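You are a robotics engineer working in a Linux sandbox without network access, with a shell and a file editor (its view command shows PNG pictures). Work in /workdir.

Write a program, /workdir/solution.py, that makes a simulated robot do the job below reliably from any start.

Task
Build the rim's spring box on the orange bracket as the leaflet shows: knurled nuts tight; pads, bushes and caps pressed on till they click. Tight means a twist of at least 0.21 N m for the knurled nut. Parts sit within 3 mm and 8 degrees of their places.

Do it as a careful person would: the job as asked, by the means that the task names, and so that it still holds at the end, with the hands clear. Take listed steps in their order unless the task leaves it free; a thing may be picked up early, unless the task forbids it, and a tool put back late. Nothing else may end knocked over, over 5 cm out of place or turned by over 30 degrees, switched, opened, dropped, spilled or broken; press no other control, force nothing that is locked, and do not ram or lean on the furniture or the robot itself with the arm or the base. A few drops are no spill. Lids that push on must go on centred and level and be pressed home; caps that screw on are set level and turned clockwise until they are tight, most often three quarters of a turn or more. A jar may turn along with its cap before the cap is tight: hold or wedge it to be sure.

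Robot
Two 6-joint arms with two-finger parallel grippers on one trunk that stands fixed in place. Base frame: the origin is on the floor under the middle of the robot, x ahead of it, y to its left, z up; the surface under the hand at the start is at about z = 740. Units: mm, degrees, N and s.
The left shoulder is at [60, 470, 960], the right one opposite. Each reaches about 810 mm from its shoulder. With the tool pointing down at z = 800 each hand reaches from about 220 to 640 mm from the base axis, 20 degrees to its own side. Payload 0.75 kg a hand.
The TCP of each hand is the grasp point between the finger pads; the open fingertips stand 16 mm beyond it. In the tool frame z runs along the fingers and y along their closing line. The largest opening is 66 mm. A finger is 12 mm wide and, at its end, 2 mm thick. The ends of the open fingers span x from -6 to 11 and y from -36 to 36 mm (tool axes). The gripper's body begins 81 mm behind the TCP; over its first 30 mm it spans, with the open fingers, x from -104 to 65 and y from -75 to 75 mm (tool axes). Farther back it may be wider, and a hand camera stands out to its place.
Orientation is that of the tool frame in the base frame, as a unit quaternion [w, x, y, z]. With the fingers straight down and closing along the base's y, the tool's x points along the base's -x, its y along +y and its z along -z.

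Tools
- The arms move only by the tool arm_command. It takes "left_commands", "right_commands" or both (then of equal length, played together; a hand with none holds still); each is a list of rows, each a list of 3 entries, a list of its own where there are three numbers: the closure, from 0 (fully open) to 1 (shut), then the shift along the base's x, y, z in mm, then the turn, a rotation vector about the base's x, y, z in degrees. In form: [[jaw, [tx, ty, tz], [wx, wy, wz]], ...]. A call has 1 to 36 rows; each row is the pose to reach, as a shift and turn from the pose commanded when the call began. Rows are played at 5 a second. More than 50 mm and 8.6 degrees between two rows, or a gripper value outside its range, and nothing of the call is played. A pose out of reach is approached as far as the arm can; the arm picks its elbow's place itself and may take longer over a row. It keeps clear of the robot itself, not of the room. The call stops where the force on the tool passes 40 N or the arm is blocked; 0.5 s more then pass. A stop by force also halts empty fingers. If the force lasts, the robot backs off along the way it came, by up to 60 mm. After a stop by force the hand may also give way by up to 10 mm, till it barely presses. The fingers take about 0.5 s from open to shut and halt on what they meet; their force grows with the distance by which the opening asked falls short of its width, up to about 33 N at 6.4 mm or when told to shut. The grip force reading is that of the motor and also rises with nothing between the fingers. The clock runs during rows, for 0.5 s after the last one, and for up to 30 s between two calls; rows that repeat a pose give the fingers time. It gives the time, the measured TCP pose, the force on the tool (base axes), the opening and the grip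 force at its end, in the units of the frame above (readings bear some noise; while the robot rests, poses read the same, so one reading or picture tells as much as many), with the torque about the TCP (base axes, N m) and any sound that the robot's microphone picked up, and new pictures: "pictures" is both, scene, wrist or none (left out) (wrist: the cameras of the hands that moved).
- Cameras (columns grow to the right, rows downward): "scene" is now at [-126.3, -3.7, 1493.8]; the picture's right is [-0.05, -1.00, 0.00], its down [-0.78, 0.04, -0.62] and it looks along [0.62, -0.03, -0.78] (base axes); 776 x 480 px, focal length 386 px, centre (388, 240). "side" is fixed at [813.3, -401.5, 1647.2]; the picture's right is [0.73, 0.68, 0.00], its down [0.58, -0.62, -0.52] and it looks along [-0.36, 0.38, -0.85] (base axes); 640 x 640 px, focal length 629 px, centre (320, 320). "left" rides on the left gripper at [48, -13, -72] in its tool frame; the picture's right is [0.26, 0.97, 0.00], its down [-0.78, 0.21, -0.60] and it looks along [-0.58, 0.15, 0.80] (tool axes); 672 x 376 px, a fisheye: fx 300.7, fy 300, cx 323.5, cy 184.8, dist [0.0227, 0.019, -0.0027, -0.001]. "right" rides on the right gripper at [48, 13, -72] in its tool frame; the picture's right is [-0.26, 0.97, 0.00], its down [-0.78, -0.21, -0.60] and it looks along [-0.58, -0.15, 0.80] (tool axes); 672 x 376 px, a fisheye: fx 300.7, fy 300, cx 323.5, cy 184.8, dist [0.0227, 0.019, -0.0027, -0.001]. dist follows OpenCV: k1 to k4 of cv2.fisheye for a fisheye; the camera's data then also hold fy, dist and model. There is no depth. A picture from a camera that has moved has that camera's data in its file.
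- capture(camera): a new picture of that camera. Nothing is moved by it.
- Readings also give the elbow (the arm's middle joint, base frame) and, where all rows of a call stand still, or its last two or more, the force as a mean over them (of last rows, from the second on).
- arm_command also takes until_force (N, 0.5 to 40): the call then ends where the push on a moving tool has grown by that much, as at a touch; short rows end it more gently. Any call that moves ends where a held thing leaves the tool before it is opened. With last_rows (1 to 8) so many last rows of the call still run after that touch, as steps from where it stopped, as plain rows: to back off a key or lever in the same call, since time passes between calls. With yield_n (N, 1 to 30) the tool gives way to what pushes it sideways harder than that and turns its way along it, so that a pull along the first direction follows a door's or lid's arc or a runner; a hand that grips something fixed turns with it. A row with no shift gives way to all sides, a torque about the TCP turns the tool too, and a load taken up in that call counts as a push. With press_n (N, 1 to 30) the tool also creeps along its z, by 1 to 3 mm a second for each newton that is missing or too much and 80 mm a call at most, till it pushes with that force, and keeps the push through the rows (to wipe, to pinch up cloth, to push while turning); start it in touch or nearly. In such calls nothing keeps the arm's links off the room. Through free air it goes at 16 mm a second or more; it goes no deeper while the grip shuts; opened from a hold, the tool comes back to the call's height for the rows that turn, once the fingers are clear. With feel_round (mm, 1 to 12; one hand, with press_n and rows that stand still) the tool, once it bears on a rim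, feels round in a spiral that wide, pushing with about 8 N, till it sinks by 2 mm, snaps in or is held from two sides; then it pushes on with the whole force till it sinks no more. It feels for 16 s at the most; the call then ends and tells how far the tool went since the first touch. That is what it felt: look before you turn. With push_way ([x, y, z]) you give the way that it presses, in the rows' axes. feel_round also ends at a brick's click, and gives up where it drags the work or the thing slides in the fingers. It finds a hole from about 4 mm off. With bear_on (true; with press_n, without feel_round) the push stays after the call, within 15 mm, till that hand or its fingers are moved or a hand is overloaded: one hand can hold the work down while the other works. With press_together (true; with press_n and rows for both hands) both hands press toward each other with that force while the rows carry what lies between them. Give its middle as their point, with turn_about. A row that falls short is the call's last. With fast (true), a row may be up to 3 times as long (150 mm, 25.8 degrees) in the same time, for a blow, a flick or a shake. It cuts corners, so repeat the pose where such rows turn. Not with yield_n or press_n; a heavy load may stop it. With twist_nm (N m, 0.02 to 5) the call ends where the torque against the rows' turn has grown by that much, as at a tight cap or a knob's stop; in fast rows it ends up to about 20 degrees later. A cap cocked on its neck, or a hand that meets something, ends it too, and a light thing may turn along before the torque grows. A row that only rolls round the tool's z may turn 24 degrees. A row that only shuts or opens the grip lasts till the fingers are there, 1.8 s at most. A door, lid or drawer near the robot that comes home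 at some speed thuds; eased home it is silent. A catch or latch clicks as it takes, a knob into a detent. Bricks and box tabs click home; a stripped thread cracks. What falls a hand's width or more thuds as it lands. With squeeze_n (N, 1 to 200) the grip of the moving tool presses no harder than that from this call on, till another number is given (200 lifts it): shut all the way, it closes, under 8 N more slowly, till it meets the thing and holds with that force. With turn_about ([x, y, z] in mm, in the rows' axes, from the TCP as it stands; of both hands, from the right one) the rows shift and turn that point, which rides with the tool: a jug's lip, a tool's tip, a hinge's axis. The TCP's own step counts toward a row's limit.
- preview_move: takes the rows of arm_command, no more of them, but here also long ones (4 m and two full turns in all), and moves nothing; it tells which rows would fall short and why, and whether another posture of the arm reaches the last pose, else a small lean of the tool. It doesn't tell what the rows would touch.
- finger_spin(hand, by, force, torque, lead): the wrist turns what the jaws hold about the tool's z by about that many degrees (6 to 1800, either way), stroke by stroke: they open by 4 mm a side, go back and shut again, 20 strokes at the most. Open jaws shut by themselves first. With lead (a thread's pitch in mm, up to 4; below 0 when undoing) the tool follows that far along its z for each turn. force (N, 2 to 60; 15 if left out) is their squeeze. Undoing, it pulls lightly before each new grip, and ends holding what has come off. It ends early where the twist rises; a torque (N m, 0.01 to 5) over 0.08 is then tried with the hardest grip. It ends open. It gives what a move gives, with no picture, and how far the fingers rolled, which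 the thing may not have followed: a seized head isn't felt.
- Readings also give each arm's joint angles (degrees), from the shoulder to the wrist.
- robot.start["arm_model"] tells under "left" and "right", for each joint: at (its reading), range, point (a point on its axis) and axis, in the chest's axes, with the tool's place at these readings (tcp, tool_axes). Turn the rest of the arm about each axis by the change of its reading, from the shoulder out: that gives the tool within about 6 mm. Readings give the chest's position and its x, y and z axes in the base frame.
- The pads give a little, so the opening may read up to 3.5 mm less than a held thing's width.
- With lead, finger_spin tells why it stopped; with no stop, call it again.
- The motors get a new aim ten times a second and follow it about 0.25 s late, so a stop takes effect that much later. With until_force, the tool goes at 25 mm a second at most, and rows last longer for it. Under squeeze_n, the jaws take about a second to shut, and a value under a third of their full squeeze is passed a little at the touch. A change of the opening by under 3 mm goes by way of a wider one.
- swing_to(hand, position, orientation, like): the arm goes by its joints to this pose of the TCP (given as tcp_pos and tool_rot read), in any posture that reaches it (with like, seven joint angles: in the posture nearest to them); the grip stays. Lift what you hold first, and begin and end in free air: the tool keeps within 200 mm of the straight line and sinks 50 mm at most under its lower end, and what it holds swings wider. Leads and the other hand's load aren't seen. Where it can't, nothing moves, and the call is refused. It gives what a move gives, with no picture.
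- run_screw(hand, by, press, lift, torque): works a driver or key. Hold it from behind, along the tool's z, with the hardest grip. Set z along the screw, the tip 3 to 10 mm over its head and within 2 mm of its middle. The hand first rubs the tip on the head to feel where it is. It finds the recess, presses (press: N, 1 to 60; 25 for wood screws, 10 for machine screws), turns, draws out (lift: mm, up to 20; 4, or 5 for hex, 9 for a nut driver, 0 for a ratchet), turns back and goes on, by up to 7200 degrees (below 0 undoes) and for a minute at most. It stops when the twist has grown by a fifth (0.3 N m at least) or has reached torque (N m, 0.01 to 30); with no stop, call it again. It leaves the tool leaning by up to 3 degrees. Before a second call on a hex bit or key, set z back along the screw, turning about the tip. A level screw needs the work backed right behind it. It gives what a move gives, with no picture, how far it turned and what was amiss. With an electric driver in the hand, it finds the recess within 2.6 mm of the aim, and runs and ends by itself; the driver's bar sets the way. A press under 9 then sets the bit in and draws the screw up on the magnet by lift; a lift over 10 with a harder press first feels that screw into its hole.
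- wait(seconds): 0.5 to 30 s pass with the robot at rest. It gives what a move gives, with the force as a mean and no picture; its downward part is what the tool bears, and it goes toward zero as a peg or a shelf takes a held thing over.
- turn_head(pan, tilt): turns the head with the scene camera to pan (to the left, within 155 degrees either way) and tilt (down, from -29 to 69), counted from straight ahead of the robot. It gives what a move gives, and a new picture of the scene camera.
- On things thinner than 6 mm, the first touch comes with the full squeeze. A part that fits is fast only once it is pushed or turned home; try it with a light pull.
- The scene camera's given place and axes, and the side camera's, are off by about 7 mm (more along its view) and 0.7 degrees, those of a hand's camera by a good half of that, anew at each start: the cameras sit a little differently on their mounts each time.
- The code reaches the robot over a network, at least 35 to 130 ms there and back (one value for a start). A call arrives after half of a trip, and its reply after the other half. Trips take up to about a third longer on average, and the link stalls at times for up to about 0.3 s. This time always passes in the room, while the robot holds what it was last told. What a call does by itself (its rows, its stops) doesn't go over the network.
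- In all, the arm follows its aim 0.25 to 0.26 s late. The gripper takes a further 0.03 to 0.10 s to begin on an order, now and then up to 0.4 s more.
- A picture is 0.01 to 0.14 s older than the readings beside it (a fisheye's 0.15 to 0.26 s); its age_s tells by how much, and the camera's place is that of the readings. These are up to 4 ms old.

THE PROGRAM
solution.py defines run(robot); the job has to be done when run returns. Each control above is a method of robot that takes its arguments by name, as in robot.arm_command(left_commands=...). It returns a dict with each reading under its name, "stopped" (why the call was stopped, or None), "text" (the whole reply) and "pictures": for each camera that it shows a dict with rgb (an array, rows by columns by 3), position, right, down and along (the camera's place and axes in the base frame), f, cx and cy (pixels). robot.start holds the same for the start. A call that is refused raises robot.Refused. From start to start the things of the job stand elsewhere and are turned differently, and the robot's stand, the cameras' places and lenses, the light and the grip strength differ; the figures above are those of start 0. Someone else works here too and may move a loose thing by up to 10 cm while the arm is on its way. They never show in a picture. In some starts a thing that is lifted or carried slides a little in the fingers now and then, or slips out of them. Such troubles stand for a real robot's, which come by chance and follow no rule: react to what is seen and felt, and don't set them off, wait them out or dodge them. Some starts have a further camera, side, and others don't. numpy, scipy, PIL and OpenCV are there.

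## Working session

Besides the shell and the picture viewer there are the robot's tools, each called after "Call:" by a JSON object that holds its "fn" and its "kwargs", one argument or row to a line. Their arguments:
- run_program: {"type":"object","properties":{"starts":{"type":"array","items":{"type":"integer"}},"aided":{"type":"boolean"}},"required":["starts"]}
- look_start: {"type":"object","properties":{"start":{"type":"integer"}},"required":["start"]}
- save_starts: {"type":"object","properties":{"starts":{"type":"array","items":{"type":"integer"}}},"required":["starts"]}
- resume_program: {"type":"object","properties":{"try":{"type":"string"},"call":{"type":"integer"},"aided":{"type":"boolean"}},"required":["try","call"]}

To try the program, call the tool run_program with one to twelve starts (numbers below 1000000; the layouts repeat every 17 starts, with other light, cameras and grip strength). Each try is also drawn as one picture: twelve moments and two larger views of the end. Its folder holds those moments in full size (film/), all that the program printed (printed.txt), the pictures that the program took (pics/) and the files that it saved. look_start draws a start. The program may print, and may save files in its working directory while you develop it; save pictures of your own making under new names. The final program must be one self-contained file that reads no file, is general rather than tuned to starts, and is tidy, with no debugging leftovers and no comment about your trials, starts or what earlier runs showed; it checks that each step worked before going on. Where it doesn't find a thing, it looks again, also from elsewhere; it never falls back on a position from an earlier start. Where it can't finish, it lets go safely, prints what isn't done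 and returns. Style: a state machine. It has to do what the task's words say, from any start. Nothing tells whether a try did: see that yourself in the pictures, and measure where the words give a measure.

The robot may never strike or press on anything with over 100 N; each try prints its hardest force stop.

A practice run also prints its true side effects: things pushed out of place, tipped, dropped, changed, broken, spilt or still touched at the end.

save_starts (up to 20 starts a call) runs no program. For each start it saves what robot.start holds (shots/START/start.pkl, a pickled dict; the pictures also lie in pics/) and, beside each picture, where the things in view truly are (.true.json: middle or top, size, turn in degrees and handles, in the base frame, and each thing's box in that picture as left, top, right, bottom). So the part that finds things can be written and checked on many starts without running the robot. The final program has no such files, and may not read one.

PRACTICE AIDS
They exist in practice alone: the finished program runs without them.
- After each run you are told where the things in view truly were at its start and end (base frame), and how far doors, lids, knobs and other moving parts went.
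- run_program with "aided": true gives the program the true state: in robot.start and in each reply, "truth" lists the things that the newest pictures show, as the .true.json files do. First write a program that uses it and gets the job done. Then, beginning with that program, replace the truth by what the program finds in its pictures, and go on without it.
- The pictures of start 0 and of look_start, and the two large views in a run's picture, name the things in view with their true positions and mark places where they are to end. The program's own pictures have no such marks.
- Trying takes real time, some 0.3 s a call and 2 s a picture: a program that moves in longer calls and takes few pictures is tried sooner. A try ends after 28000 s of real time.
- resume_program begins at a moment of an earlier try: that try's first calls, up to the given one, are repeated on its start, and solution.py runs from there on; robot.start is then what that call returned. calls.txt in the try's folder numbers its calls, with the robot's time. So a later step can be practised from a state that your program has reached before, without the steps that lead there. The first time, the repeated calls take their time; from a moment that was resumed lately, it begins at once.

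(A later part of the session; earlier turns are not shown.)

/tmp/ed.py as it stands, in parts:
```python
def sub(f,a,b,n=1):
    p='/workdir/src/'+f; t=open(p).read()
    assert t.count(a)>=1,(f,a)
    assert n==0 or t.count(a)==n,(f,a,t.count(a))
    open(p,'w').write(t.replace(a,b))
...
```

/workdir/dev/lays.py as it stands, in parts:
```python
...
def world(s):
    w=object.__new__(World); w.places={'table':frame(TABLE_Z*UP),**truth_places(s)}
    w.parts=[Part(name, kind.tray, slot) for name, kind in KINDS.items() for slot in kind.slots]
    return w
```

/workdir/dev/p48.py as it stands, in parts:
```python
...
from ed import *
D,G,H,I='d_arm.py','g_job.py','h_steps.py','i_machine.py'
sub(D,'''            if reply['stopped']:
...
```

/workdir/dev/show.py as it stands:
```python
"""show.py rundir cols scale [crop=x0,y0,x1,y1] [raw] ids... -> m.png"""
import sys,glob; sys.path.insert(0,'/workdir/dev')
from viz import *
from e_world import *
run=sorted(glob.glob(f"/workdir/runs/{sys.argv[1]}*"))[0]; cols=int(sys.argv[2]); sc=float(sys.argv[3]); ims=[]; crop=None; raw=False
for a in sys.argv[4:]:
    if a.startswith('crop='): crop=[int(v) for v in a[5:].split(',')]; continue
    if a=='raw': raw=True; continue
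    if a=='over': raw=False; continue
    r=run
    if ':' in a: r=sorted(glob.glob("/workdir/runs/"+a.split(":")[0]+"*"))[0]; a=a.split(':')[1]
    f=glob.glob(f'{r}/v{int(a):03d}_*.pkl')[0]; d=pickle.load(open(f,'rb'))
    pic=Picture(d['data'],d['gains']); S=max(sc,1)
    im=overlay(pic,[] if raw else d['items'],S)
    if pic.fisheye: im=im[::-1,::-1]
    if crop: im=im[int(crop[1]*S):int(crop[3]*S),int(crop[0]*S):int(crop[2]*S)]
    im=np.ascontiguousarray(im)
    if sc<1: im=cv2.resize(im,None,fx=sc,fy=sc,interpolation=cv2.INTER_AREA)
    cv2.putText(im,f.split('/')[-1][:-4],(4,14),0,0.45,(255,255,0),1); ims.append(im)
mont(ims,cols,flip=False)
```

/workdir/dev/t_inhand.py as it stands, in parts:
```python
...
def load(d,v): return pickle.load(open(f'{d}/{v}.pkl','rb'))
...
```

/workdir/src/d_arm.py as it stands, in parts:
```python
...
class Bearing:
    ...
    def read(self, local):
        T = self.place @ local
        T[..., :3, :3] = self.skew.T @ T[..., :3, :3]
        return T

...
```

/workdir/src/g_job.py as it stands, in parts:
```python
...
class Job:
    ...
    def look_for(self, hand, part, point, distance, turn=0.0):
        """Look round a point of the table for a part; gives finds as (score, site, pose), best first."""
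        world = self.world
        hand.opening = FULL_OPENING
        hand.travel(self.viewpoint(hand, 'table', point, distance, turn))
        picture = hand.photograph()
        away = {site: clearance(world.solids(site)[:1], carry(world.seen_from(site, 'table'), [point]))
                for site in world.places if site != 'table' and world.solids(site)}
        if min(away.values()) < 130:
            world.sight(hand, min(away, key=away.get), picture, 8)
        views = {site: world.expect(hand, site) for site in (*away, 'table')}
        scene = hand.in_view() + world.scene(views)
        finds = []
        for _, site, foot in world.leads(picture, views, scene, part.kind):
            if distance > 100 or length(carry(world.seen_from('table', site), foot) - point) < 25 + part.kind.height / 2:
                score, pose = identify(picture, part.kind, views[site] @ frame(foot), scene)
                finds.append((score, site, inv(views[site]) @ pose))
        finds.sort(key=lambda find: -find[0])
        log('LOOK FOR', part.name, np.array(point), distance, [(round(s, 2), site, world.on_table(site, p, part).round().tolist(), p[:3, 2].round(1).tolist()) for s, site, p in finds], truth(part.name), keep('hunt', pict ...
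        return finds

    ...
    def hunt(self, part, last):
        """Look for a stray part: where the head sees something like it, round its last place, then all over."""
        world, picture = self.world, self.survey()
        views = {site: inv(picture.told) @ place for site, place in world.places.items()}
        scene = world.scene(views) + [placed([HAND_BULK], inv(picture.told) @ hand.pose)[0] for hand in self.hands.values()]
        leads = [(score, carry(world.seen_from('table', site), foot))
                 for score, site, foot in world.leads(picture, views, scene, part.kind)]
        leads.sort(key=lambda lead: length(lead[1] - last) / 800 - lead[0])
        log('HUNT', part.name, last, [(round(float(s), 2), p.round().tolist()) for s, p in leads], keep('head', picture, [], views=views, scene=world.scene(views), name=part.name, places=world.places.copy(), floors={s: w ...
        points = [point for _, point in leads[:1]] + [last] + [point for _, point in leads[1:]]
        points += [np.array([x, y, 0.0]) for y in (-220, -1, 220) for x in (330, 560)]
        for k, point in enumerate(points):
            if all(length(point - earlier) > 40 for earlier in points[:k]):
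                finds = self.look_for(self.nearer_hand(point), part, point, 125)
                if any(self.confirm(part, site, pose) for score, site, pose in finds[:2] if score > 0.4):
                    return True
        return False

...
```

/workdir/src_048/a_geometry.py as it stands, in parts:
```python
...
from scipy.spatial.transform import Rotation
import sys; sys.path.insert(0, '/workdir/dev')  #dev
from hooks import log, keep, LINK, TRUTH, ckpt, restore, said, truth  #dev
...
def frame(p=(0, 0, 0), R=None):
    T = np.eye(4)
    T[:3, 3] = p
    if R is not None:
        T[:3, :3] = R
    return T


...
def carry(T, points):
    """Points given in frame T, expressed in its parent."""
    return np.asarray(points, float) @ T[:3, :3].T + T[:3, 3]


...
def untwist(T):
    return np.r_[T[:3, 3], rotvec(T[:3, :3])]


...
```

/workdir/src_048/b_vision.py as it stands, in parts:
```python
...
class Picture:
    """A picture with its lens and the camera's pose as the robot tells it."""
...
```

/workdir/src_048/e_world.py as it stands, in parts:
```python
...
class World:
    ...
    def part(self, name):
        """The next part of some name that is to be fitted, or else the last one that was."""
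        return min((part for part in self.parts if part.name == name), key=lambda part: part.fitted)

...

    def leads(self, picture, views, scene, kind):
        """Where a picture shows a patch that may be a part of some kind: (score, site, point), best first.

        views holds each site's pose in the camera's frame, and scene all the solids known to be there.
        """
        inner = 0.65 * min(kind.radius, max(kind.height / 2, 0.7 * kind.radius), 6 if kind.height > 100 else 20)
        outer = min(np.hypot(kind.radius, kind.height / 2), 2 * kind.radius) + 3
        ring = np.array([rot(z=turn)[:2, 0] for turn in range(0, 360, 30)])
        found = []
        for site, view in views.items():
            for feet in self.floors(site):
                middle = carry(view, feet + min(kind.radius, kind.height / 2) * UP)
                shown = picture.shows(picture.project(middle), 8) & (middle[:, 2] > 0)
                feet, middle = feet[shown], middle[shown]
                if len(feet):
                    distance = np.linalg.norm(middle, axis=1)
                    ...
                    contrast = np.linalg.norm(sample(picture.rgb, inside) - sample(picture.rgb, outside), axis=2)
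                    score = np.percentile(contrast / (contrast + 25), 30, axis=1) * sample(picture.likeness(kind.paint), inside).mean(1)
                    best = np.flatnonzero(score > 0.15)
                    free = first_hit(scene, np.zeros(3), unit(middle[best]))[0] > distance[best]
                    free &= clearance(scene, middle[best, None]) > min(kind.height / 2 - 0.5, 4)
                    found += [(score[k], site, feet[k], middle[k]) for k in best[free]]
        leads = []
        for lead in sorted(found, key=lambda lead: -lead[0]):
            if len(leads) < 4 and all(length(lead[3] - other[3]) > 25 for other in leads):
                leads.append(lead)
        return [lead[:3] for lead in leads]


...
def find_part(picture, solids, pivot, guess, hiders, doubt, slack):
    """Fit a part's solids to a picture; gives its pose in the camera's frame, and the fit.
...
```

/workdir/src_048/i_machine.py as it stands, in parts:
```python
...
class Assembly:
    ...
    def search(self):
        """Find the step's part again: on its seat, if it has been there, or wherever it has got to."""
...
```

```bash
cd /workdir; W=200 ./L 048_start114 "#765\]" "play|settle|roll" | sed -n '1,50p'; python3 dev/show.py 048_start114 3 1 315 317 319 326 328 336 373 
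```

```text
765 sight right tray [-6.2 -0.5 -0. -0.2 0.2 0.2] share 0.88 352 v370_right_tray
765 LOOK FOR washer [420. -125. 0.] 125 [(np.float64(1.23), 'bracket', [321.0, -82.0, 5.0], [-0.0, 0.0, 1.0]), (np.float64(0.74), 'table', [294.0, 119.0, 1.0], [0.0, -0.0, 1.0]), (np.float64(0.12), 't
767 sight bracket [-1.6 1.2 0.6 0.1 0.1 -0.1] share 0.83 493 v372_bracket
767 LOOK FOR washer [320.9 -81.7 4.7] 60.5 [] v373_hunt
770 sight bracket [-0.8 -1.4 -0.5 0.3 0.3 0.8] share 0.78 349 v374_bracket
770 LOOK FOR washer [293.7 118.6 1.3] 60.5 [] v375_hunt
773 sight bracket [-0.9 -0.4 0. -0. -0.1 -0.2] share 0.9 552 v376_bracket
773 LOOK FOR washer [336.2 -37.9 82.5] 125 [(np.float64(0.57), 'table', [523.0, -125.0, 1.0], [-0.0, -0.0, 1.0]), (np.float64(0.2), 'table', [510.0, -127.0, 1.0], [-0.0, -0.0, 1.0]), (np.float64(0.09)
775 sight right tray [-0. 0.8 -0.1 -0.4 -0.4 -0.2] share 0.99 159 v378_right_tray
775 LOOK FOR washer [523.5 -125. 0.6] 60.5 [] v379_hunt
777 sight right tray [0.1 -1. 0.1 0.2 0.5 0.2] share 0.93 455 v380_right_tray
777 LOOK FOR washer [385. -235. 0.] 125 [(np.float64(1.37), 'bracket', [325.0, -83.0, 5.0], [0.0, 0.0, 1.0]), (np.float64(-0.0), 'table', [422.0, -120.0, 1.0], [0.0, 0.0, 1.0]), (np.float64(-0.06), 't
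779 sight bracket [0.7 0.1 -0.4 -0.1 0.2 0.3] share 0.82 484 v382_bracket
779 LOOK FOR washer [324.9 -82.6 4.6] 60.5 [(np.float64(1.37), 'bracket', [324.0, -84.0, 5.0], [0.0, 0.0, 1.0])] v383_hunt
779 ==== NEXT washer
779 CKPT 14 call 779
779 ==== FETCH washer
779 hold washer tool [1.6 -4.8 36.] 72.0
781 sight bracket [-0.4 1. 0.6 0.2 0. -0.2] share 0.88 311 v384_bracket
781 part [0.1 0. -0.1 -0. 0. -0.] share 0.95 cover 1.0 74 v385_part
783 sight bracket [0.1 -0.2 0.2 -0. -0. -0.] share 0.83 258 v386_bracket
783 part [0.1 0. -0.1 -0. 0. -0.] share 0.87 cover 1.0 68 v387_part
788 gap 22.2 21.7
788 off [0.9 -0.4 0.2]
789 sight bracket [0. 0.5 0.2 0. 0.2 0.2] share 0.9 144 v388_bracket
789 off [0.4 -0.1 0.]
789 part [-1.3 -0. 0.1 0. 0.2 -0.] share 0.79 cover 0.98 54 v389_part
789 in hand washer [-1.3 -0. 0.1 0. 0.2 -0.] 0.79
790 ==== FIT washer
790 place [2.7 -4.7 60.] 6.0
792 sight bracket [0.1 -0.9 -0.3 0.1 -0.3 -0.2] share 0.86 379 v390_bracket
792 part [-0.5 -0. 0.7 0. 0.4 0.] share 0.9 cover 0.96 63 v391_part
792 in hand washer [-0.6 -0. 0.7 0. 0.4 0.] 0.9
794 sight bracket [0. 0.2 -0. -0.1 0. 0.] share 0.85 363 v392_bracket
794 part [0. -0. 0. 0. 0. 0.] share 0.85 cover 0.97 56 v393_part
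794 in hand washer [0. -0. 0. 0. 0. 0.] 0.85
794 line up 1.3 11.2 [-0.3 -0. -0.]
796 sight bracket [0.1 -0. 0.1 -0. 0. 0.1] share 0.84 353 v394_bracket
796 part [-0. -0. 0. 0. 0. 0.] share 0.89 cover 0.96 63 v395_part
796 in hand washer [-0. -0. 0. 0. 0. 0.] 0.89
796 line up 0.4 8.9 [0.1 -0.4 -0.2]
797 dip [-0.2 0. 19.9] [-1.6, -2.2, 0.7]
798 push 5 3.0 [-0.4 -0.5 17.] [0.2 1. -0.1] [-2.0, -4.1, 3.0]
799 sight bracket [0. -0.2 -0. -0. 0.1 0.] share 0.84 331 v396_bracket
799 part [0.6 -0. -0.4 0. -0.2 0.] share 0.55 cover 0.73 39 v397_part
799 part [0.6 -0. -0.4 0. -0.2 0.] share 0.55 cover 0.73 39 v398_part
799 in hand washer [0.6 -0. -0.4 0. -0.2 0.] 0.55
799 ==== FIX washer
800 feed 0.0 [-0.1 -0.3 1.5] [-0.1 0. 0.2] [0.0, 0.2, 2.6]
803 ==== SECURE washer
```

View /workdir/m.png

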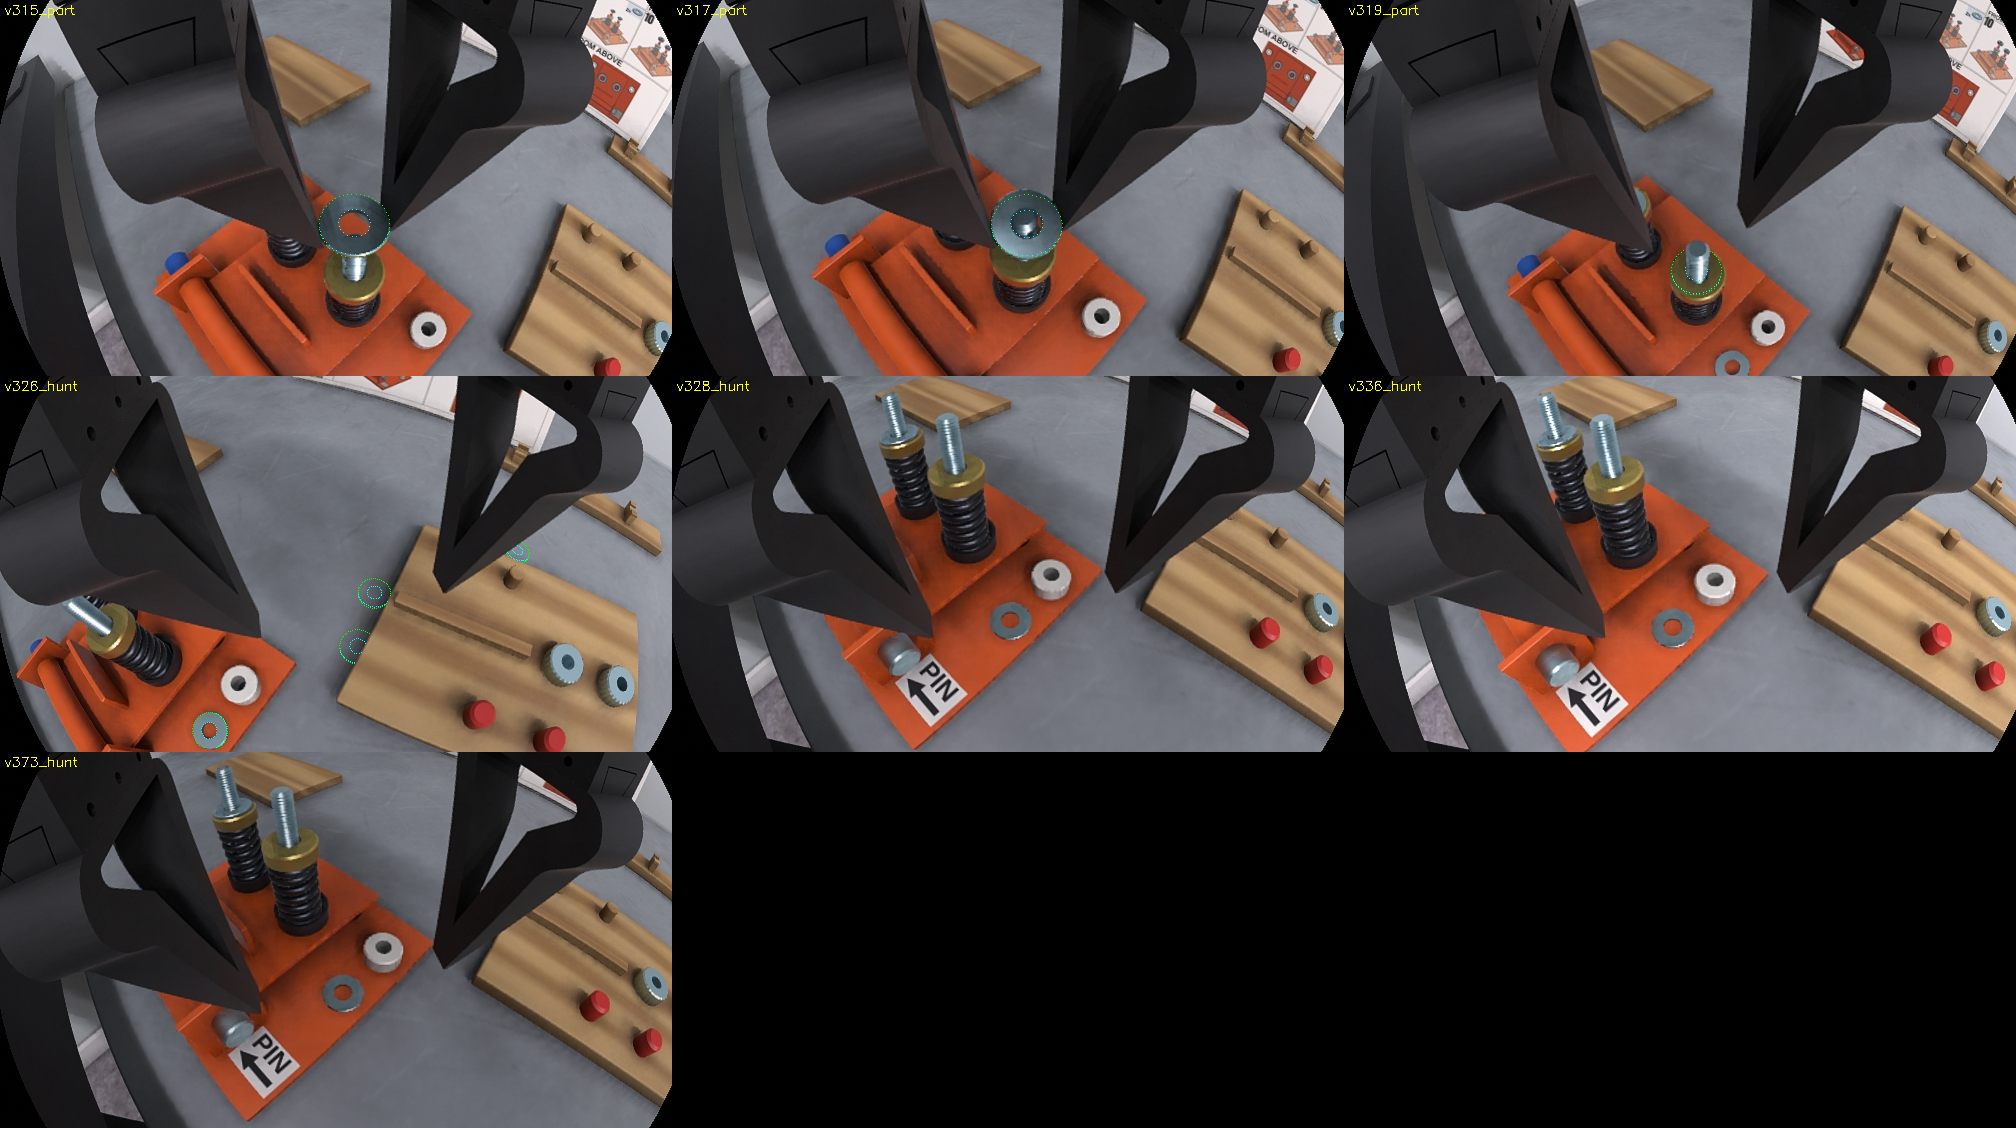

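```bash
cd /workdir; for d in runs/048*; do sed -n '/==== FIT washer$/,/INSPECT washer/p' $d/log.txt | grep -E "\] (dip|push 5|MISSED|felt|INSPECT|feed|line up)|in hand" | sed -E 's/^\[[^]]*\] *//; s/  */ /g' | awk -v n=${d:14} 'BEGIN{s=n": "} /^line up/{lu=$3; next} /^in hand/{if(after) s=s" H"$NF; after=0; next} /^dip/{after=1; s=s" lu"lu" "$0; next} /^push/{split($0,a,"]"); s=s" "a[1]"]"; next} /^feed/{split($0,a,"]"); s=s" "a[1]"]"a[3]; next} /^INSPECT/{print s" => "$(NF-1)" "$NF; s=n": "; next} {s=s" "$0}'; done | cut -c1-330
```

```text
102:  lu0.7 dip [ 1.8 -0.5 20.2] [-2.9, -6.0, 3.7] push 5 1.9 [ 0.3 -0.5 15.3] H0.81 feed 0.0 [-0.3 -0.5 -3.2] [3.1, 3.8, 4.6 => 0.95 1.0
102:  lu0.3 dip [-0.2 -0.2 19.6] [-1.8, -3.3, 1.1] push 5 0.8 [ 0.1 -0.9 14.7] H0.91 feed 0.0 [ 1.3 -1.5 1.4] [3.9, 7.3, -1.6 => 0.95 1.0
104:  lu0.5 dip [-0.1 -0.7 18. ] [-2.7, -5.7, 1.0] H0.86 feed 0.0 [-0.7 -0.6 -1.6] [3.0, 5.4, 2.6 => 0.97 1.0
104:  lu0.3 dip [ 0.2 -1. 19. ] [-3.1, -5.2, 0.3] push 5 2.9 [ 0.3 -0.8 15.8] H0.94 feed 0.0 [-0.1 -1. -0.8] [1.1, 3.6, 1.8 => 0.92 1.0
105:  lu0.4 dip [-0.5 -0.1 18.3] [-2.0, -3.4, 1.5] H0.83 feed 0.0 [-0.2 -0.2 0.7] [0.8, 1.6, 2.4 => 0.95 1.0
105:  lu0.1 dip [-0.7 0.2 19.4] [-0.7, -1.4, 1.4] push 5 2.0 [-0.1 -0.1 16.4] H0.86 feed 0.0 [-0.1 -0.2 1. ] [0.5, 1.5, 2.2 => 0.94 1.0
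107:  lu0.7 dip [-1.2 0.2 21.1] [-1.7, -2.5, 1.9] push 5 4.1 [-0.6 -0.2 19.7] H0.97 MISSED at [-0.6 -0.2 19.7] True lu0.5 dip [-0.1 -0. 20.3] [0.6, 0.2, 2.3] push 5 3.5 [-0.4 -0.3 17.5] H0.94 feed 0.0 [-0.2 0. 0.2] [0.3, 0.8, 2.6 => 0.94 1.0
107:  lu0.5 dip [ 0.5 -1.3 19.7] [-0.3, -0.1, 2.4] push 5 3.8 [-0. -0.8 15.3] H0.95 feed 0.0 [ 0.5 -0.7 1.7] [5.3, 7.8, -2.1 => 0.91 1.0
108:  lu0.4 dip [ 0.8 0. 18.2] [-0.8, -0.4, 2.6] H0.9 feed 0.0 [-0.4 -0.9 -1.1] [2.0, 2.8, 1.8 => 0.94 1.0
108:  lu0.6 dip [-1. -1.6 19.6] [-3.3, -4.8, 1.5] push 5 5.5 [-1. -1.5 18.7] H0.76 MISSED at [-1.3 -2.2 19.2] True lu0.6 dip [-0.5 -1.2 19.2] [-1.8, -3.3, 1.9] push 5 2.8 [ 0.1 -1. 16.5] H0.76 feed 0.0 [-0.4 -0.5 0.5] [0.6, 0.1, 2.6 => 0.88 1.0
110:  lu0.6 dip [-2.2 -0.5 19.9] [-4.7, -7.6, 1.5] push 5 5.8 [-2.1 -0.7 19.8] H0.91 MISSED at [-1.9 -0.9 20. ] True lu0.6 dip [ 0.7 -0. 18.7] [0.8, 2.4, 2.0] H0.88 feed 0.0 [-0.9 -0.7 -1.7] [2.6, 4.9, 2.2 => 0.85 1.0
110:  lu0.3 dip [-0.3 -0.5 18.5] [-3.7, -7.4, 1.6] H0.97 feed 0.0 [-0. -0.9 -0.5] [0.1, 1.1, 1.9 => 0.88 1.0
111:  lu0.7 dip [ 1.2 0.1 19.7] [-1.6, -4.7, 1.7] push 5 1.2 [ 0.3 0.2 16.1] H0.79 feed 0.0 [1. 0. 2.6] [0.9, 2.2, 1.5 => 0.92 1.0
111:  lu0.7 dip [-0.6 -0.1 17.7] [-0.7, -2.7, -0.6] H0.94 feed 0.0 [-0.1 0.1 -0.5] [1.0, 1.3, 2.7 => 0.92 1.0
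112:  lu0.3 dip [ 0.3 0. 19.9] [-1.9, -1.9, 1.8] push 5 3.1 [-0. -0. 16.3] H0.96 feed 0.0 [ 0.9 -0. 1.5] [4.8, 7.5, -1.6 => 0.95 1.0
112:  lu0.2 dip [ 1. -0.3 17.3] [-2.9, -3.1, 1.7] H0.91 feed 0.0 [ 1.3 -0.2 -1.9] [-0.3, 0.1, 3.1 => 0.95 1.0
114:  lu0.3 dip [ 0.8 -0.3 17.3] [-1.7, -2.5, 0.9] H0.92 feed 0.0 [ 1.3 -0.4 -0.2] [0.5, 0.9, 1.9 => 0.97 1.0
114:  lu0.6 dip [-1.2 -0.3 20.3] [0.4, 0.0, 6.2] push 5 6.3 [-1.4 -0.7 18.4] H0.76 feed 0.0 [-0.1 -0.3 3.5] [1.3, 1.9, 11.3 => 0.26 0.04
114:  lu0.4 dip [-0.2 0. 19.9] [-1.6, -2.2, 0.7] push 5 3.0 [-0.4 -0.5 17. ] H0.55 feed 0.0 [-0.1 -0.3 1.5] [0.0, 0.2, 2.6 => 0.99 1.0
116:  lu0.6 dip [ 0.8 -0.2 18.6] [0.6, -0.6, 1.8] H0.92 feed 0.0 [0.6 1. 2.6] [6.2, 10.4, -0.8 => 0.92 1.0
116:  lu0.8 dip [-0.6 -0.4 19.7] [-2.6, -3.5, 1.9] push 5 1.8 [-0.3 -0.3 13.9] H0.83 feed 0.0 [1.3 0.6 2.6] [4.2, 5.3, -1.2 => 0.98 1.0
117:  lu0.7 dip [ 1.2 -0.4 19.2] [-0.3, -0.3, 0.9] push 5 0.2 [ 0.1 -1. 13.5] H0.85 feed 0.0 [ 0.2 -0.1 1. ] [6.2, 11.3, -2.5 => 0.89 1.0
117:  lu0.5 dip [ 0.2 -1. 19.4] [-1.7, -3.2, 1.7] push 5 2.4 [-0.2 0.2 16.2] H0.9 feed 0.0 [ 0.8 -0.4 2.4] [5.3, 8.8, -2.2 => 0.97 1.0
118:  lu0.7 dip [ 0.3 0. 20.4] [-1.4, -2.0, 0.8] push 5 1.7 [-0. -0.3 18. ] H0.86 feed 0.0 [ 1.3 -1.1 2. ] [-0.2, 1.3, 1.8 => 0.94 1.0
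118:  lu0.6 dip [-0.7 -0.4 19.8] [-0.3, -2.1, 1.8] push 5 3.4 [-0.6 -0.8 19.3] H0.94 MISSED at [-0.6 -1.1 19.2] True lu0.7 dip [-0.6 -0.7 18.6] [-1.3, -3.5, 1.1] H0.92 feed 0.0 [-0.2 -1.4 -1.1] [1.9, 3.5, 1.7 => 0.88 1.0
```

```bash
cd /workdir; ls dev; cat dev/t_hunt*.py | head -60; ls runs/*/v*_hunt.pkl | wc -l
```

```text
__pycache__
base.py
bundle.py
driver1.py
driver2.py
driver3.py
ed.py
fing0.py
fing1.py
fing2.py
geo1.py
geo2.py
hooks.py
kin.py
lays.py
p48.py
refit.py
rough.py
show.py
t_bias.py
t_body.py
t_cap.py
t_corr.py
t_cover.py
t_entry.py
t_face.py
t_hold.py
t_inhand.py
t_locate.py
t_pin.py
t_plan.py
t_rack.py
t_scale.py
t_slide.py
t_survey.py
t_tow.py
tab.py
viz.py
zoom.py
638cat: 'dev/t_hunt*.py': No such file or directory
```

```bash
cd /workdir; cat > dev/t_tip.py <<'EOF'
import sys,glob,pickle,re; sys.path.insert(0,'/workdir/src')
from e_world import *
import e_world
e_world.log=lambda *a:None; e_world.keep=lambda *a,**k:None
for run in sorted(glob.glob('/workdir/runs/048*')):
    L=open(run+'/log.txt').read().split('\n'); on=False; after=False
    for i,l in enumerate(L):
        if '====' in l: on=l.endswith('FIT washer')
        if on and '] dip' in l: after=True
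        if on and after and '  part' in l:
            after=False
            v=re.search(r'v\d+_part',l)[0]; d=pickle.load(open(f'{run}/{v}.pkl','rb'))
            pic=Picture(d['data'],d['gains']); solids,pose,hiders=d['items'][0]
            out=[]
            for a in (-30,-15,0,15,30):
                g=d['guess']@d['pivot']@frame(R=rot(y=a))@inv(d['pivot'])
                found,fit=find_part(pic,KINDS['washer'].solids,d['pivot'],g,hiders,(3,0,1.5,0,0,0),(2,0.2,1,0.3,8,0.3))
                t=untwist(inv(d['guess']@d['pivot'])@found@d['pivot'])
                out.append((round(fit.share,2),round(t[4]),round(t[0],1),round(t[2],1)))
            print(run[-8:],v[:4],re.search(r'share [\d.]+',l)[0],[tuple(map(float,o)) for o in sorted(out,reverse=True)[:3]])
EOF
python3 dev/t_tip.py
```

```text
start102 v294 share 0.81 [(0.82, 0.0, 0.1, -0.3), (0.74, 3.0, 0.4, -0.5), (0.73, -2.0, -0.0, -0.4)]
start102 v310 share 0.91 [(0.91, 1.0, 0.1, -0.5), (0.91, 1.0, -0.0, -0.3), (0.86, 2.0, 0.2, -0.8)]
start104 v321 share 0.86 [(0.88, 0.0, -0.1, -0.3), (0.86, 3.0, 0.3, -0.7), (0.86, 1.0, 0.1, -0.5)]
start104 v337 share 0.94 [(0.94, 0.0, 0.0, -0.2), (0.92, 3.0, 0.4, -1.0), (0.92, 2.0, 0.2, -0.6)]
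start105 v320 share 0.83 [(0.85, 2.0, 0.3, -0.7), (0.83, 1.0, 0.1, -0.4), (0.82, 0.0, -0.0, -0.3)]
start105 v336 share 0.86 [(0.86, 1.0, 0.1, -0.4), (0.86, 0.0, -0.2, -0.1), (0.85, 2.0, 0.2, -0.7)]
start107 v317 share 0.97 [(0.97, -1.0, -0.0, 0.1), (0.96, 0.0, 0.1, -0.1), (0.96, -3.0, -0.2, 0.4)]
start107 v325 share 0.94 [(0.94, 1.0, 0.1, -0.3), (0.92, 3.0, 0.3, -0.6), (0.86, -2.0, -0.1, -0.2)]
start107 v339 share 0.95 [(0.96, 2.0, 0.2, -0.7), (0.96, 1.0, 0.1, -0.4), (0.96, 1.0, 0.0, -0.2)]
start108 v298 share 0.9 [(0.9, 1.0, 0.1, -0.1), (0.86, -3.0, -0.1, 0.2), (0.54, 11.0, 0.7, 0.4)]
start108 v312 share 0.76 [(0.82, -6.0, 0.0, -0.1), (0.77, -13.0, 0.1, 0.2), (0.71, -28.0, 0.2, 0.1)]
start108 v319 share 0.76 [(0.72, -1.0, 0.2, -0.4), (0.72, -5.0, -0.2, -0.3), (0.71, -3.0, -0.0, -0.4)]
start110 v339 share 0.91 [(0.91, 1.0, 0.1, -0.4), (0.9, -1.0, -0.1, 0.0), (0.88, -3.0, -0.2, 0.2)]
start110 v345 share 0.88 [(0.88, 0.0, 0.1, -0.1), (0.88, -2.0, -0.1, 0.2), (0.88, -4.0, -0.2, 0.4)]
start110 v361 share 0.97 [(0.97, 1.0, -0.1, 0.0), (0.96, 2.0, 0.0, -0.3), (0.96, -1.0, -0.1, 0.2)]
start111 v346 share 0.79 [(0.85, 3.0, 0.6, -0.9), (0.85, 1.0, 0.3, -0.6), (0.58, -2.0, -0.0, -0.4)]
start111 v362 share 0.94 [(0.94, 1.0, 0.1, -0.3), (0.92, 2.0, 0.2, -0.4), (0.91, 3.0, 0.3, -0.6)]
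start112 v313 share 0.96 [(0.96, 1.0, 0.1, -0.2), (0.96, 0.0, -0.0, -0.0), (0.94, 3.0, 0.3, -0.4)]
start112 v329 share 0.91 [(0.91, -1.0, 0.0, 0.2), (0.9, 0.0, 0.1, -0.1), (0.87, -4.0, 0.0, 0.4)]
start114 v303 share 0.92 [(0.92, -1.0, 0.1, -0.3), (0.82, -2.0, 0.0, -0.1), (0.65, -6.0, -0.0, 0.2)]
start114 v317 share 0.76 [(0.95, -19.0, 0.1, -0.4), (0.94, -15.0, 0.1, -0.5), (0.92, -24.0, -0.0, -0.3)]
start114 v397 share 0.55 [(0.87, -12.0, 0.5, 0.4), (0.82, -8.0, 0.5, -0.4), (0.8, -10.0, 0.4, -0.0)]
start116 v305 share 0.92 [(0.92, 1.0, -0.0, 0.1), (0.86, 3.0, 0.1, -0.2), (0.85, 4.0, 0.2, -0.4)]
start116 v319 share 0.83 [(0.86, 2.0, 0.2, -0.6), (0.85, 3.0, 0.3, -0.7), (0.83, 1.0, 0.1, -0.3)]
start117 v296 share 0.85 [(0.85, 2.0, 0.4, -1.1), (0.85, 1.0, 0.2, -0.6), (0.83, 0.0, 0.0, -0.3)]
start117 v312 share 0.9 [(0.9, 1.0, -0.1, -0.1), (0.88, 3.0, 0.1, -0.7), (0.88, 2.0, -0.1, -0.2)]
start118 v312 share 0.86 [(0.86, 0.0, -0.0, -0.2), (0.86, -1.0, -0.1, -0.1), (0.79, -2.0, -0.2, 0.2)]
start118 v328 share 0.94 [(0.95, 1.0, 0.1, -0.2), (0.94, 2.0, 0.2, -0.5), (0.94, 0.0, -0.0, -0.0)]
start118 v338 share 0.92 [(0.92, 1.0, 0.2, -0.5), (0.92, 1.0, 0.0, -0.3), (0.92, 0.0, -0.1, -0.1)]
```

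```bash
cd /workdir; cat > dev/t_leads.py <<'EOF'
import sys,glob,pickle,re; sys.path.insert(0,'/workdir/src')
from e_world import *
import e_world
e_world.log=lambda *a:None; e_world.keep=lambda *a,**k:None
class W(World):
    def __init__(s,d): s.d=d
    def floors(s,site): return s.d['floors'][site] if site!='table' else [np.stack(np.meshgrid(np.arange(200,720,5), np.arange(-520,520,5), 0), -1).reshape(-1, 3)]
for a in sys.argv[1:]:
    run,n=a.split(':'); f=glob.glob(f'/workdir/runs/{run}/v{int(n):03d}_*.pkl')[0]; d=pickle.load(open(f,'rb')); pic=Picture(d['data'],d['gains'])
    leads=W(d).leads(pic,d['views'],d['scene'],KINDS[d['name']])
    print(a,[(round(float(s),2),site,carry(inv(d['places']['table'])@d['places'][site],p).round().tolist()) for s,site,p in leads])
EOF
python3 dev/t_leads.py 048_start114:{326,328,336,373,383,324}
```

```text
048_start114:326 [(0.55, 'bracket', [316.0, -82.0, 4.0]), (0.51, 'table', [415.0, -125.0, 0.0]), (0.5, 'table', [565.0, -205.0, 0.0]), (0.47, 'table', [470.0, -115.0, 0.0])]
048_start114:328 [(0.8, 'table', [340.0, 105.0, 0.0]), (0.55, 'table', [400.0, 110.0, 0.0]), (0.54, 'table', [215.0, 25.0, 0.0]), (0.54, 'table', [425.0, 205.0, 0.0])]
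048_start114:336 [(0.58, 'table', [205.0, 40.0, 0.0]), (0.55, 'table', [390.0, 110.0, 0.0]), (0.52, 'table', [405.0, 140.0, 0.0]), (0.51, 'table', [420.0, 215.0, 0.0])]
048_start114:373 [(0.7, 'table', [405.0, -90.0, 0.0]), (0.66, 'table', [335.0, 100.0, 0.0]), (0.6, 'table', [215.0, 20.0, 0.0]), (0.56, 'table', [425.0, 205.0, 0.0])]
048_start114:383 [(0.62, 'table', [215.0, 10.0, 0.0]), (0.5, 'table', [390.0, -130.0, 0.0]), (0.49, 'bracket', [321.0, -82.0, 4.0]), (0.49, 'table', [410.0, 120.0, 0.0])]
048_start114:324 [(0.38, 'table', [390.0, -265.0, 0.0]), (0.36, 'table', [385.0, -235.0, 0.0]), (0.35, 'table', [660.0, -360.0, 0.0]), (0.35, 'table', [420.0, -125.0, 0.0])]
```

```bash
cd /workdir; cat > /tmp/e.py <<'EOF'
import sys; sys.path.insert(0,'/workdir/dev')
from ed import *
sub('e_world.py',"def leads(self, picture, views, scene, kind):","def leads(self, picture, views, scene, kind, most):")
sub('e_world.py',"""        inner = 0.65 * min(kind.radius, max(kind.height / 2, 0.7 * kind.radius), 6 if kind.height > 100 else 20)
""","""        inner = 0.65 * min(kind.radius, max(kind.height / 2, 0.7 * kind.radius), 6 if kind.height > 100 else 20)
        inner = 0.72 * kind.radius if kind.height < kind.radius / 2 else inner
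""")
sub('e_world.py',"if len(leads) < 4 and all(","if len(leads) < most and all(")
sub('g_job.py',"for _, site, foot in world.leads(picture, views, scene, part.kind):\n            if distance","for _, site, foot in world.leads(picture, views, scene, part.kind, 7 if distance > 100 else 60):\n            if distance")
sub('g_job.py',"in world.leads(picture, views, scene, part.kind)]","in world.leads(picture, views, scene, part.kind, 4)]")
EOF
python3 /tmp/e.py; sed -i "s/KINDS\[d\['name'\]\])/KINDS[d['name']],5)/" dev/t_leads.py; python3 dev/t_leads.py 048_start114:{326,328,336,373,383,324};  W=170 ./L 048_start104 "#94[0-9]\]" "play|settle|roll" | sed -n '1,110p'
```

```text
048_start114:326 [(0.84, 'bracket', [321.0, -82.0, 4.0]), (0.31, 'table', [405.0, -125.0, 0.0]), (0.3, 'table', [290.0, 105.0, 0.0]), (0.3, 'table', [520.0, -115.0, 0.0]), (0.29, 'table', [455.0, -120.0, 0.0])]
048_start114:328 [(0.79, 'table', [340.0, 105.0, 0.0]), (0.59, 'bracket', [321.0, -87.0, 4.0]), (0.46, 'table', [400.0, 110.0, 0.0]), (0.44, 'table', [215.0, 25.0, 0.0]), (0.42, 'table', [420.0, 135.0, 0.0])]
048_start114:336 [(0.56, 'bracket', [321.0, -87.0, 4.0]), (0.48, 'table', [390.0, 105.0, 0.0]), (0.46, 'table', [415.0, 155.0, 0.0]), (0.4, 'table', [415.0, 225.0, 0.0]), (0.37, 'table', [210.0, 35.0, 0.0])]
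048_start114:373 [(0.58, 'bracket', [321.0, -87.0, 4.0]), (0.53, 'table', [410.0, 110.0, 0.0]), (0.47, 'table', [215.0, 20.0, 0.0]), (0.44, 'table', [335.0, 100.0, 0.0]), (0.42, 'table', [425.0, 205.0, 0.0])]
048_start114:383 [(0.57, 'bracket', [321.0, -87.0, 4.0]), (0.5, 'table', [215.0, 10.0, 0.0]), (0.46, 'table', [410.0, 115.0, 0.0]), (0.41, 'table', [450.0, 105.0, 0.0]), (0.33, 'left tray', [434.0, 289.0, 12.0])]
048_start114:324 [(0.3, 'table', [655.0, -490.0, 0.0]), (0.24, 'bracket', [321.0, -82.0, 4.0]), (0.24, 'table', [390.0, -265.0, 0.0]), (0.23, 'table', [395.0, -335.0, 0.0]), (0.23, 'table', [660.0, -360.0, 0.0])]
941 nut gap 26.5 [22.9 -28.2 87.4]
942 SAID stopped in row 6 (right hand): the torque grew by the amount asked; the commanded pose is now the measured one
946 TORQUE [0.0, 0.26, 0.32, 0.34, 0.39] 0.366 
947 ==== CHECK nut
949 sight bracket [1.1 1. 0.8 0.2 -0. -0.3] share 0.72 426 v384_bracket
949 part [0.5 -0.1 -2.8 0.1 0.3 -0.] share 0.95 cover 1.0 83 v385_part
949 INSPECT nut [0.5 -0.1 -2.8 0.1 0.3 -0.] 0.95 1.0 
949 ==== NEXT thread cap
949 CKPT 17 call 949
949 ==== FETCH thread cap
949 hold thread cap tool [0. 0. 36.] 18.0
951 sight right tray [0.9 -2. -0.3 -0.2 -0.7 0.1] share 0.86 314 v386_right_tray
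951 part [2.1 3.7 -0. 0. -0. 0.] share 0.74 cover 0.86 63 v387_part
953 sight right tray [-0.5 0.3 -0. 0.1 0.1 0.1] share 0.83 287 v388_right_tray
953 part [0. 0. 0. 0. 0. 0.] share 0.0 cover 0.0 0 v389_part
953 TROUBLE the thread cap is not where it was
953 ==== RECOVER thread cap
953 CKPT trouble953 call 953
958 ==== SEARCH thread cap
960 sight right tray [0.1 -0.3 -0.6 -0.2 0.1 0.] share 0.85 323 v391_right_tray
960 part [0. 0. 0. 0. 0. 0.] share 0.0 cover 0.0 0 v392_part
963 survey bracket [296.4 -31.4] -8.7 0.51 0.88
963 survey right tray [477.4 -230.6] -1.1 0.83 0.92
963 survey left tray [491.9 286.8] 5.5 0.87 0.91
963 survey rack [716.8 -191.8] 8.3 0.74 0.87
963 HUNT thread cap [426.8 -201.7 19.5] [(0.39, [447.0, -164.0, 12.0]), (0.16, [249.0, 40.0, 4.0])] v394_head
965 sight right tray [4.2 -0.4 -0.3 -0.2 -0.1 1.7] share 0.96 298 v395_right_tray
965 LOOK FOR thread cap [447.1 -164. 12.] 125 [(np.float64(1.08), 'right tray', [448.0, -164.0, 19.0], [0.0, 0.0, -1.0])] v396_hunt
967 sight right tray [0.4 -0.8 0.4 0.3 -0.1 0.2] share 0.98 324 v397_right_tray
967 LOOK FOR thread cap [448. -163.9 19.] 63.75 [(np.float64(1.13), 'right tray', [448.0, -164.0, 19.0], [0.0, 0.0, -1.0])] v398_hunt
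967 ==== NEXT thread cap
967 CKPT 17 call 967
967 ==== FETCH thread cap
967 hold thread cap tool [-179.6 -11.2 -0.] inf
967 ==== REGRASP thread cap
970 regrasp right hold 135 tip 0 [348.5 121.2 8.] [0.9 0.5 0.] total 153.60976120460873 rest 118.5485736297467
972 sight right tray [2.3 1.7 4.6 0.1 -1.2 -0.4] share 0.85 163 v399_right_tray
972 part [3.1 -3.6 0. 0. -0. -0.] share 0.55 cover 0.62 42 v400_part
974 sight right tray [0.3 0.7 0. 0.1 0. 0.2] share 0.86 160 v401_right_tray
974 part [-2.6 4.2 -0.1 -0. -0. 0.] share 0.72 cover 0.74 55 v402_part
976 gap 15.0 32.9
976 off [-0.3 -1.4 1.2]
977 sight right tray [2. 0.2 0.1 0. 0. -0.4] share 0.99 139 v403_right_tray
977 off [0. -3.8 1.4]
977 part [-0.7 0.1 0.1 0. 0. 0.] share 0.71 cover 0.72 45 v404_part
977 part [-0.7 0.1 0.1 0. 0. 0.] share 0.71 cover 0.72 45 v405_part
977 in hand thread cap [-0.7 0.1 0.1 0. 0. 0.] 0.71
982 laid [-2.9 -4.3 -1.7 -1.1 1.5 -0.2] [0.2, 1.8, 1.7]
986 ==== SEARCH thread cap
989 survey bracket [296.4 -31.3] -8.7 0.51 0.88
989 survey right tray [477.3 -230.2] -0.5 0.86 0.89
989 survey left tray [493.4 286.9] 5.3 0.87 0.85
989 survey rack [716.6 -191.7] 8.4 0.74 0.84
989 HUNT thread cap [348.5 121.2 8.] [(0.48, [350.0, 120.0, 0.0])] v407_head
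991 sight bracket [6.4 4.5 -0.5 0.8 -0.4 0.1] share 0.89 295 v408_bracket
991 LOOK FOR thread cap [350. 120. 0.] 125 [(np.float64(1.38), 'right tray', [424.0, -253.0, 22.0], [0.0, 0.0, -1.0]), (np.float64(1.2), 'table', [348.0, 120.0, 7.0], [-0
994 sight right tray [2. -2.6 -6.1 -0.2 1.5 -0.6] share 0.98 264 v410_right_tray
994 LOOK FOR thread cap [424.5 -252.6 21.6] 63.75 [] v411_hunt
997 sight bracket [2.7 -0.3 -2. 0. -0.5 0.5] share 0.9 138 v412_bracket
997 LOOK FOR thread cap [348. 120.2 7.3] 63.75 [(np.float64(1.2), 'table', [350.0, 121.0, 7.0], [0.9, 0.5, -0.0])] v413_hunt
999 sight bracket [0. -0.8 -0.8 -0.3 -0.1 -0.1] share 0.96 131 v414_bracket
999 LOOK FOR thread cap [350.2 121.2 7.4] 63.75 [(np.float64(1.24), 'table', [350.0, 121.0, 8.0], [0.8, 0.6, -0.0])] v415_hunt
999 ==== NEXT thread cap
999 CKPT 17 call 999
999 ==== FETCH thread cap
1000 hold thread cap tool [-26.5 87.1 26.5] inf
1000 ==== REGRASP thread cap
1000 regrasp left hold 60 tip -1 [305. -200. 0.] [0. 0. 1.] total 58.231422575795435 rest 17.945567369723815
1002 part [-3.8 -4.4 0.9 0. -0. -3.5] share 0.76 cover 0.97 65 v416_part
1004 part [0.5 0.4 -0.3 -0. 0.1 0.5] share 0.64 cover 0.9 61 v417_part
1005 TROUBLE the left hand has come down on something
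1005 ==== RECOVER thread cap
1005 CKPT trouble1005 call 1005
1010 ==== SEARCH thread cap
1013 survey bracket [296.4 -31.3] -8.7 0.51 0.88
1013 survey right tray [477.5 -230.2] -0.6 0.86 0.88
1013 survey left tray [497.8 287.] 2.7 0.87 0.81
1013 survey rack [716.8 -191.8] 8.3 0.74 0.85
1013 HUNT thread cap [346.8 117.5 8.4] [(0.49, [350.0, 120.0, 0.0])] v420_head
1015 sight bracket [-0.8 0.5 2.1 0.7 0.2 0.2] share 0.92 301 v421_bracket
1015 LOOK FOR thread cap [350. 120. 0.] 125 [(np.float64(1.2), 'right tray', [429.0, -272.0, 18.0], [-0.0, 0.0, 1.0]), (np.float64(1.15), 'table', [348.0, 121.0, 8.0], [0
1018 sight right tray [0.1 0.4 0.1 0.1 0.1 0.2] share 0.93 244 v423_right_tray
1018 LOOK FOR thread cap [429.2 -271.7 17.6] 63.75 [] v424_hunt
1021 sight bracket [3. -0.3 -1.4 -0.2 -0.2 0.4] share 0.89 135 v425_bracket
1021 LOOK FOR thread cap [348.4 120.5 7.6] 63.75 [(np.float64(1.2), 'table', [351.0, 121.0, 7.0], [0.9, 0.5, -0.0])] v426_hunt
1023 sight bracket [-0.4 -0.3 -0.8 -0.4 0.1 -0.3] share 0.93 127 v427_bracket
1023 LOOK FOR thread cap [351. 121.1 7.4] 63.75 [(np.float64(1.24), 'table', [351.0, 122.0, 8.0], [0.8, 0.6, -0.0])] v428_hunt
1023 ==== NEXT thread cap
1023 CKPT 17 call 1023
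1023 ==== FETCH thread cap
1024 hold thread cap tool [-26.4 87.2 26.4] inf
1024 ==== REGRASP thread cap
1024 regrasp left hold 60 tip -1 [305. -200. 0.] [0. 0. 1.] total 58.17521082230118 rest 17.890656493507624
1026 part [-4.1 -4.7 0.7 0. -0. -3.4] share 0.83 cover 0.99 71 v429_part
1028 part [1. 0.9 0.8 -0. 0. -0.6] share 0.56 cover 0.91 53 v430_part
1038 gap 13.8 32.7
1038 off [-0.3 -2.9 2.]
1039 off [-0.3 -2.9 2.]
1039 part [0.1 0. -0. 0. 0. -0.] share 0.15 cover 0.84 14 v431_part
1039 part [0.1 0. -0. 0. 0. -0.] share 0.15 cover 0.84 14 v432_part
1039 in hand thread cap [-0. 0. 0. 0. 0. 0.] 0.27
1045 laid [3.3 6.1 -5.1 0.5 1.4 -0.4] [1.5, -0.1, 4.3]
1049 ==== SEARCH thread cap
1052 survey bracket [295. -18.7] -7.8 0.5 0.85
1052 survey right tray [477.6 -230.2] -0.8 0.86 0.86
1052 survey left tray [497.7 287.1] 2.9 0.87 0.79
1052 survey rack [716.7 -191.8] 8.3 0.73 0.83
1052 HUNT thread cap [305. -200. 0.] [(0.4, [295.0, -180.0, 0.0])] v434_head
1054 sight bracket [4.2 -2.4 -0.8 -0.1 -0.3 -0.9] share 0.83 341 v435_bracket
1054 LOOK FOR thread cap [295. -180. 0.] 125 [(np.float64(1.27), 'right tray', [422.0, -255.0, 20.0], [-0.0, 0.0, -1.0]), (np.float64(1.26), 'table', [293.0, -178.0, 7.0]
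```

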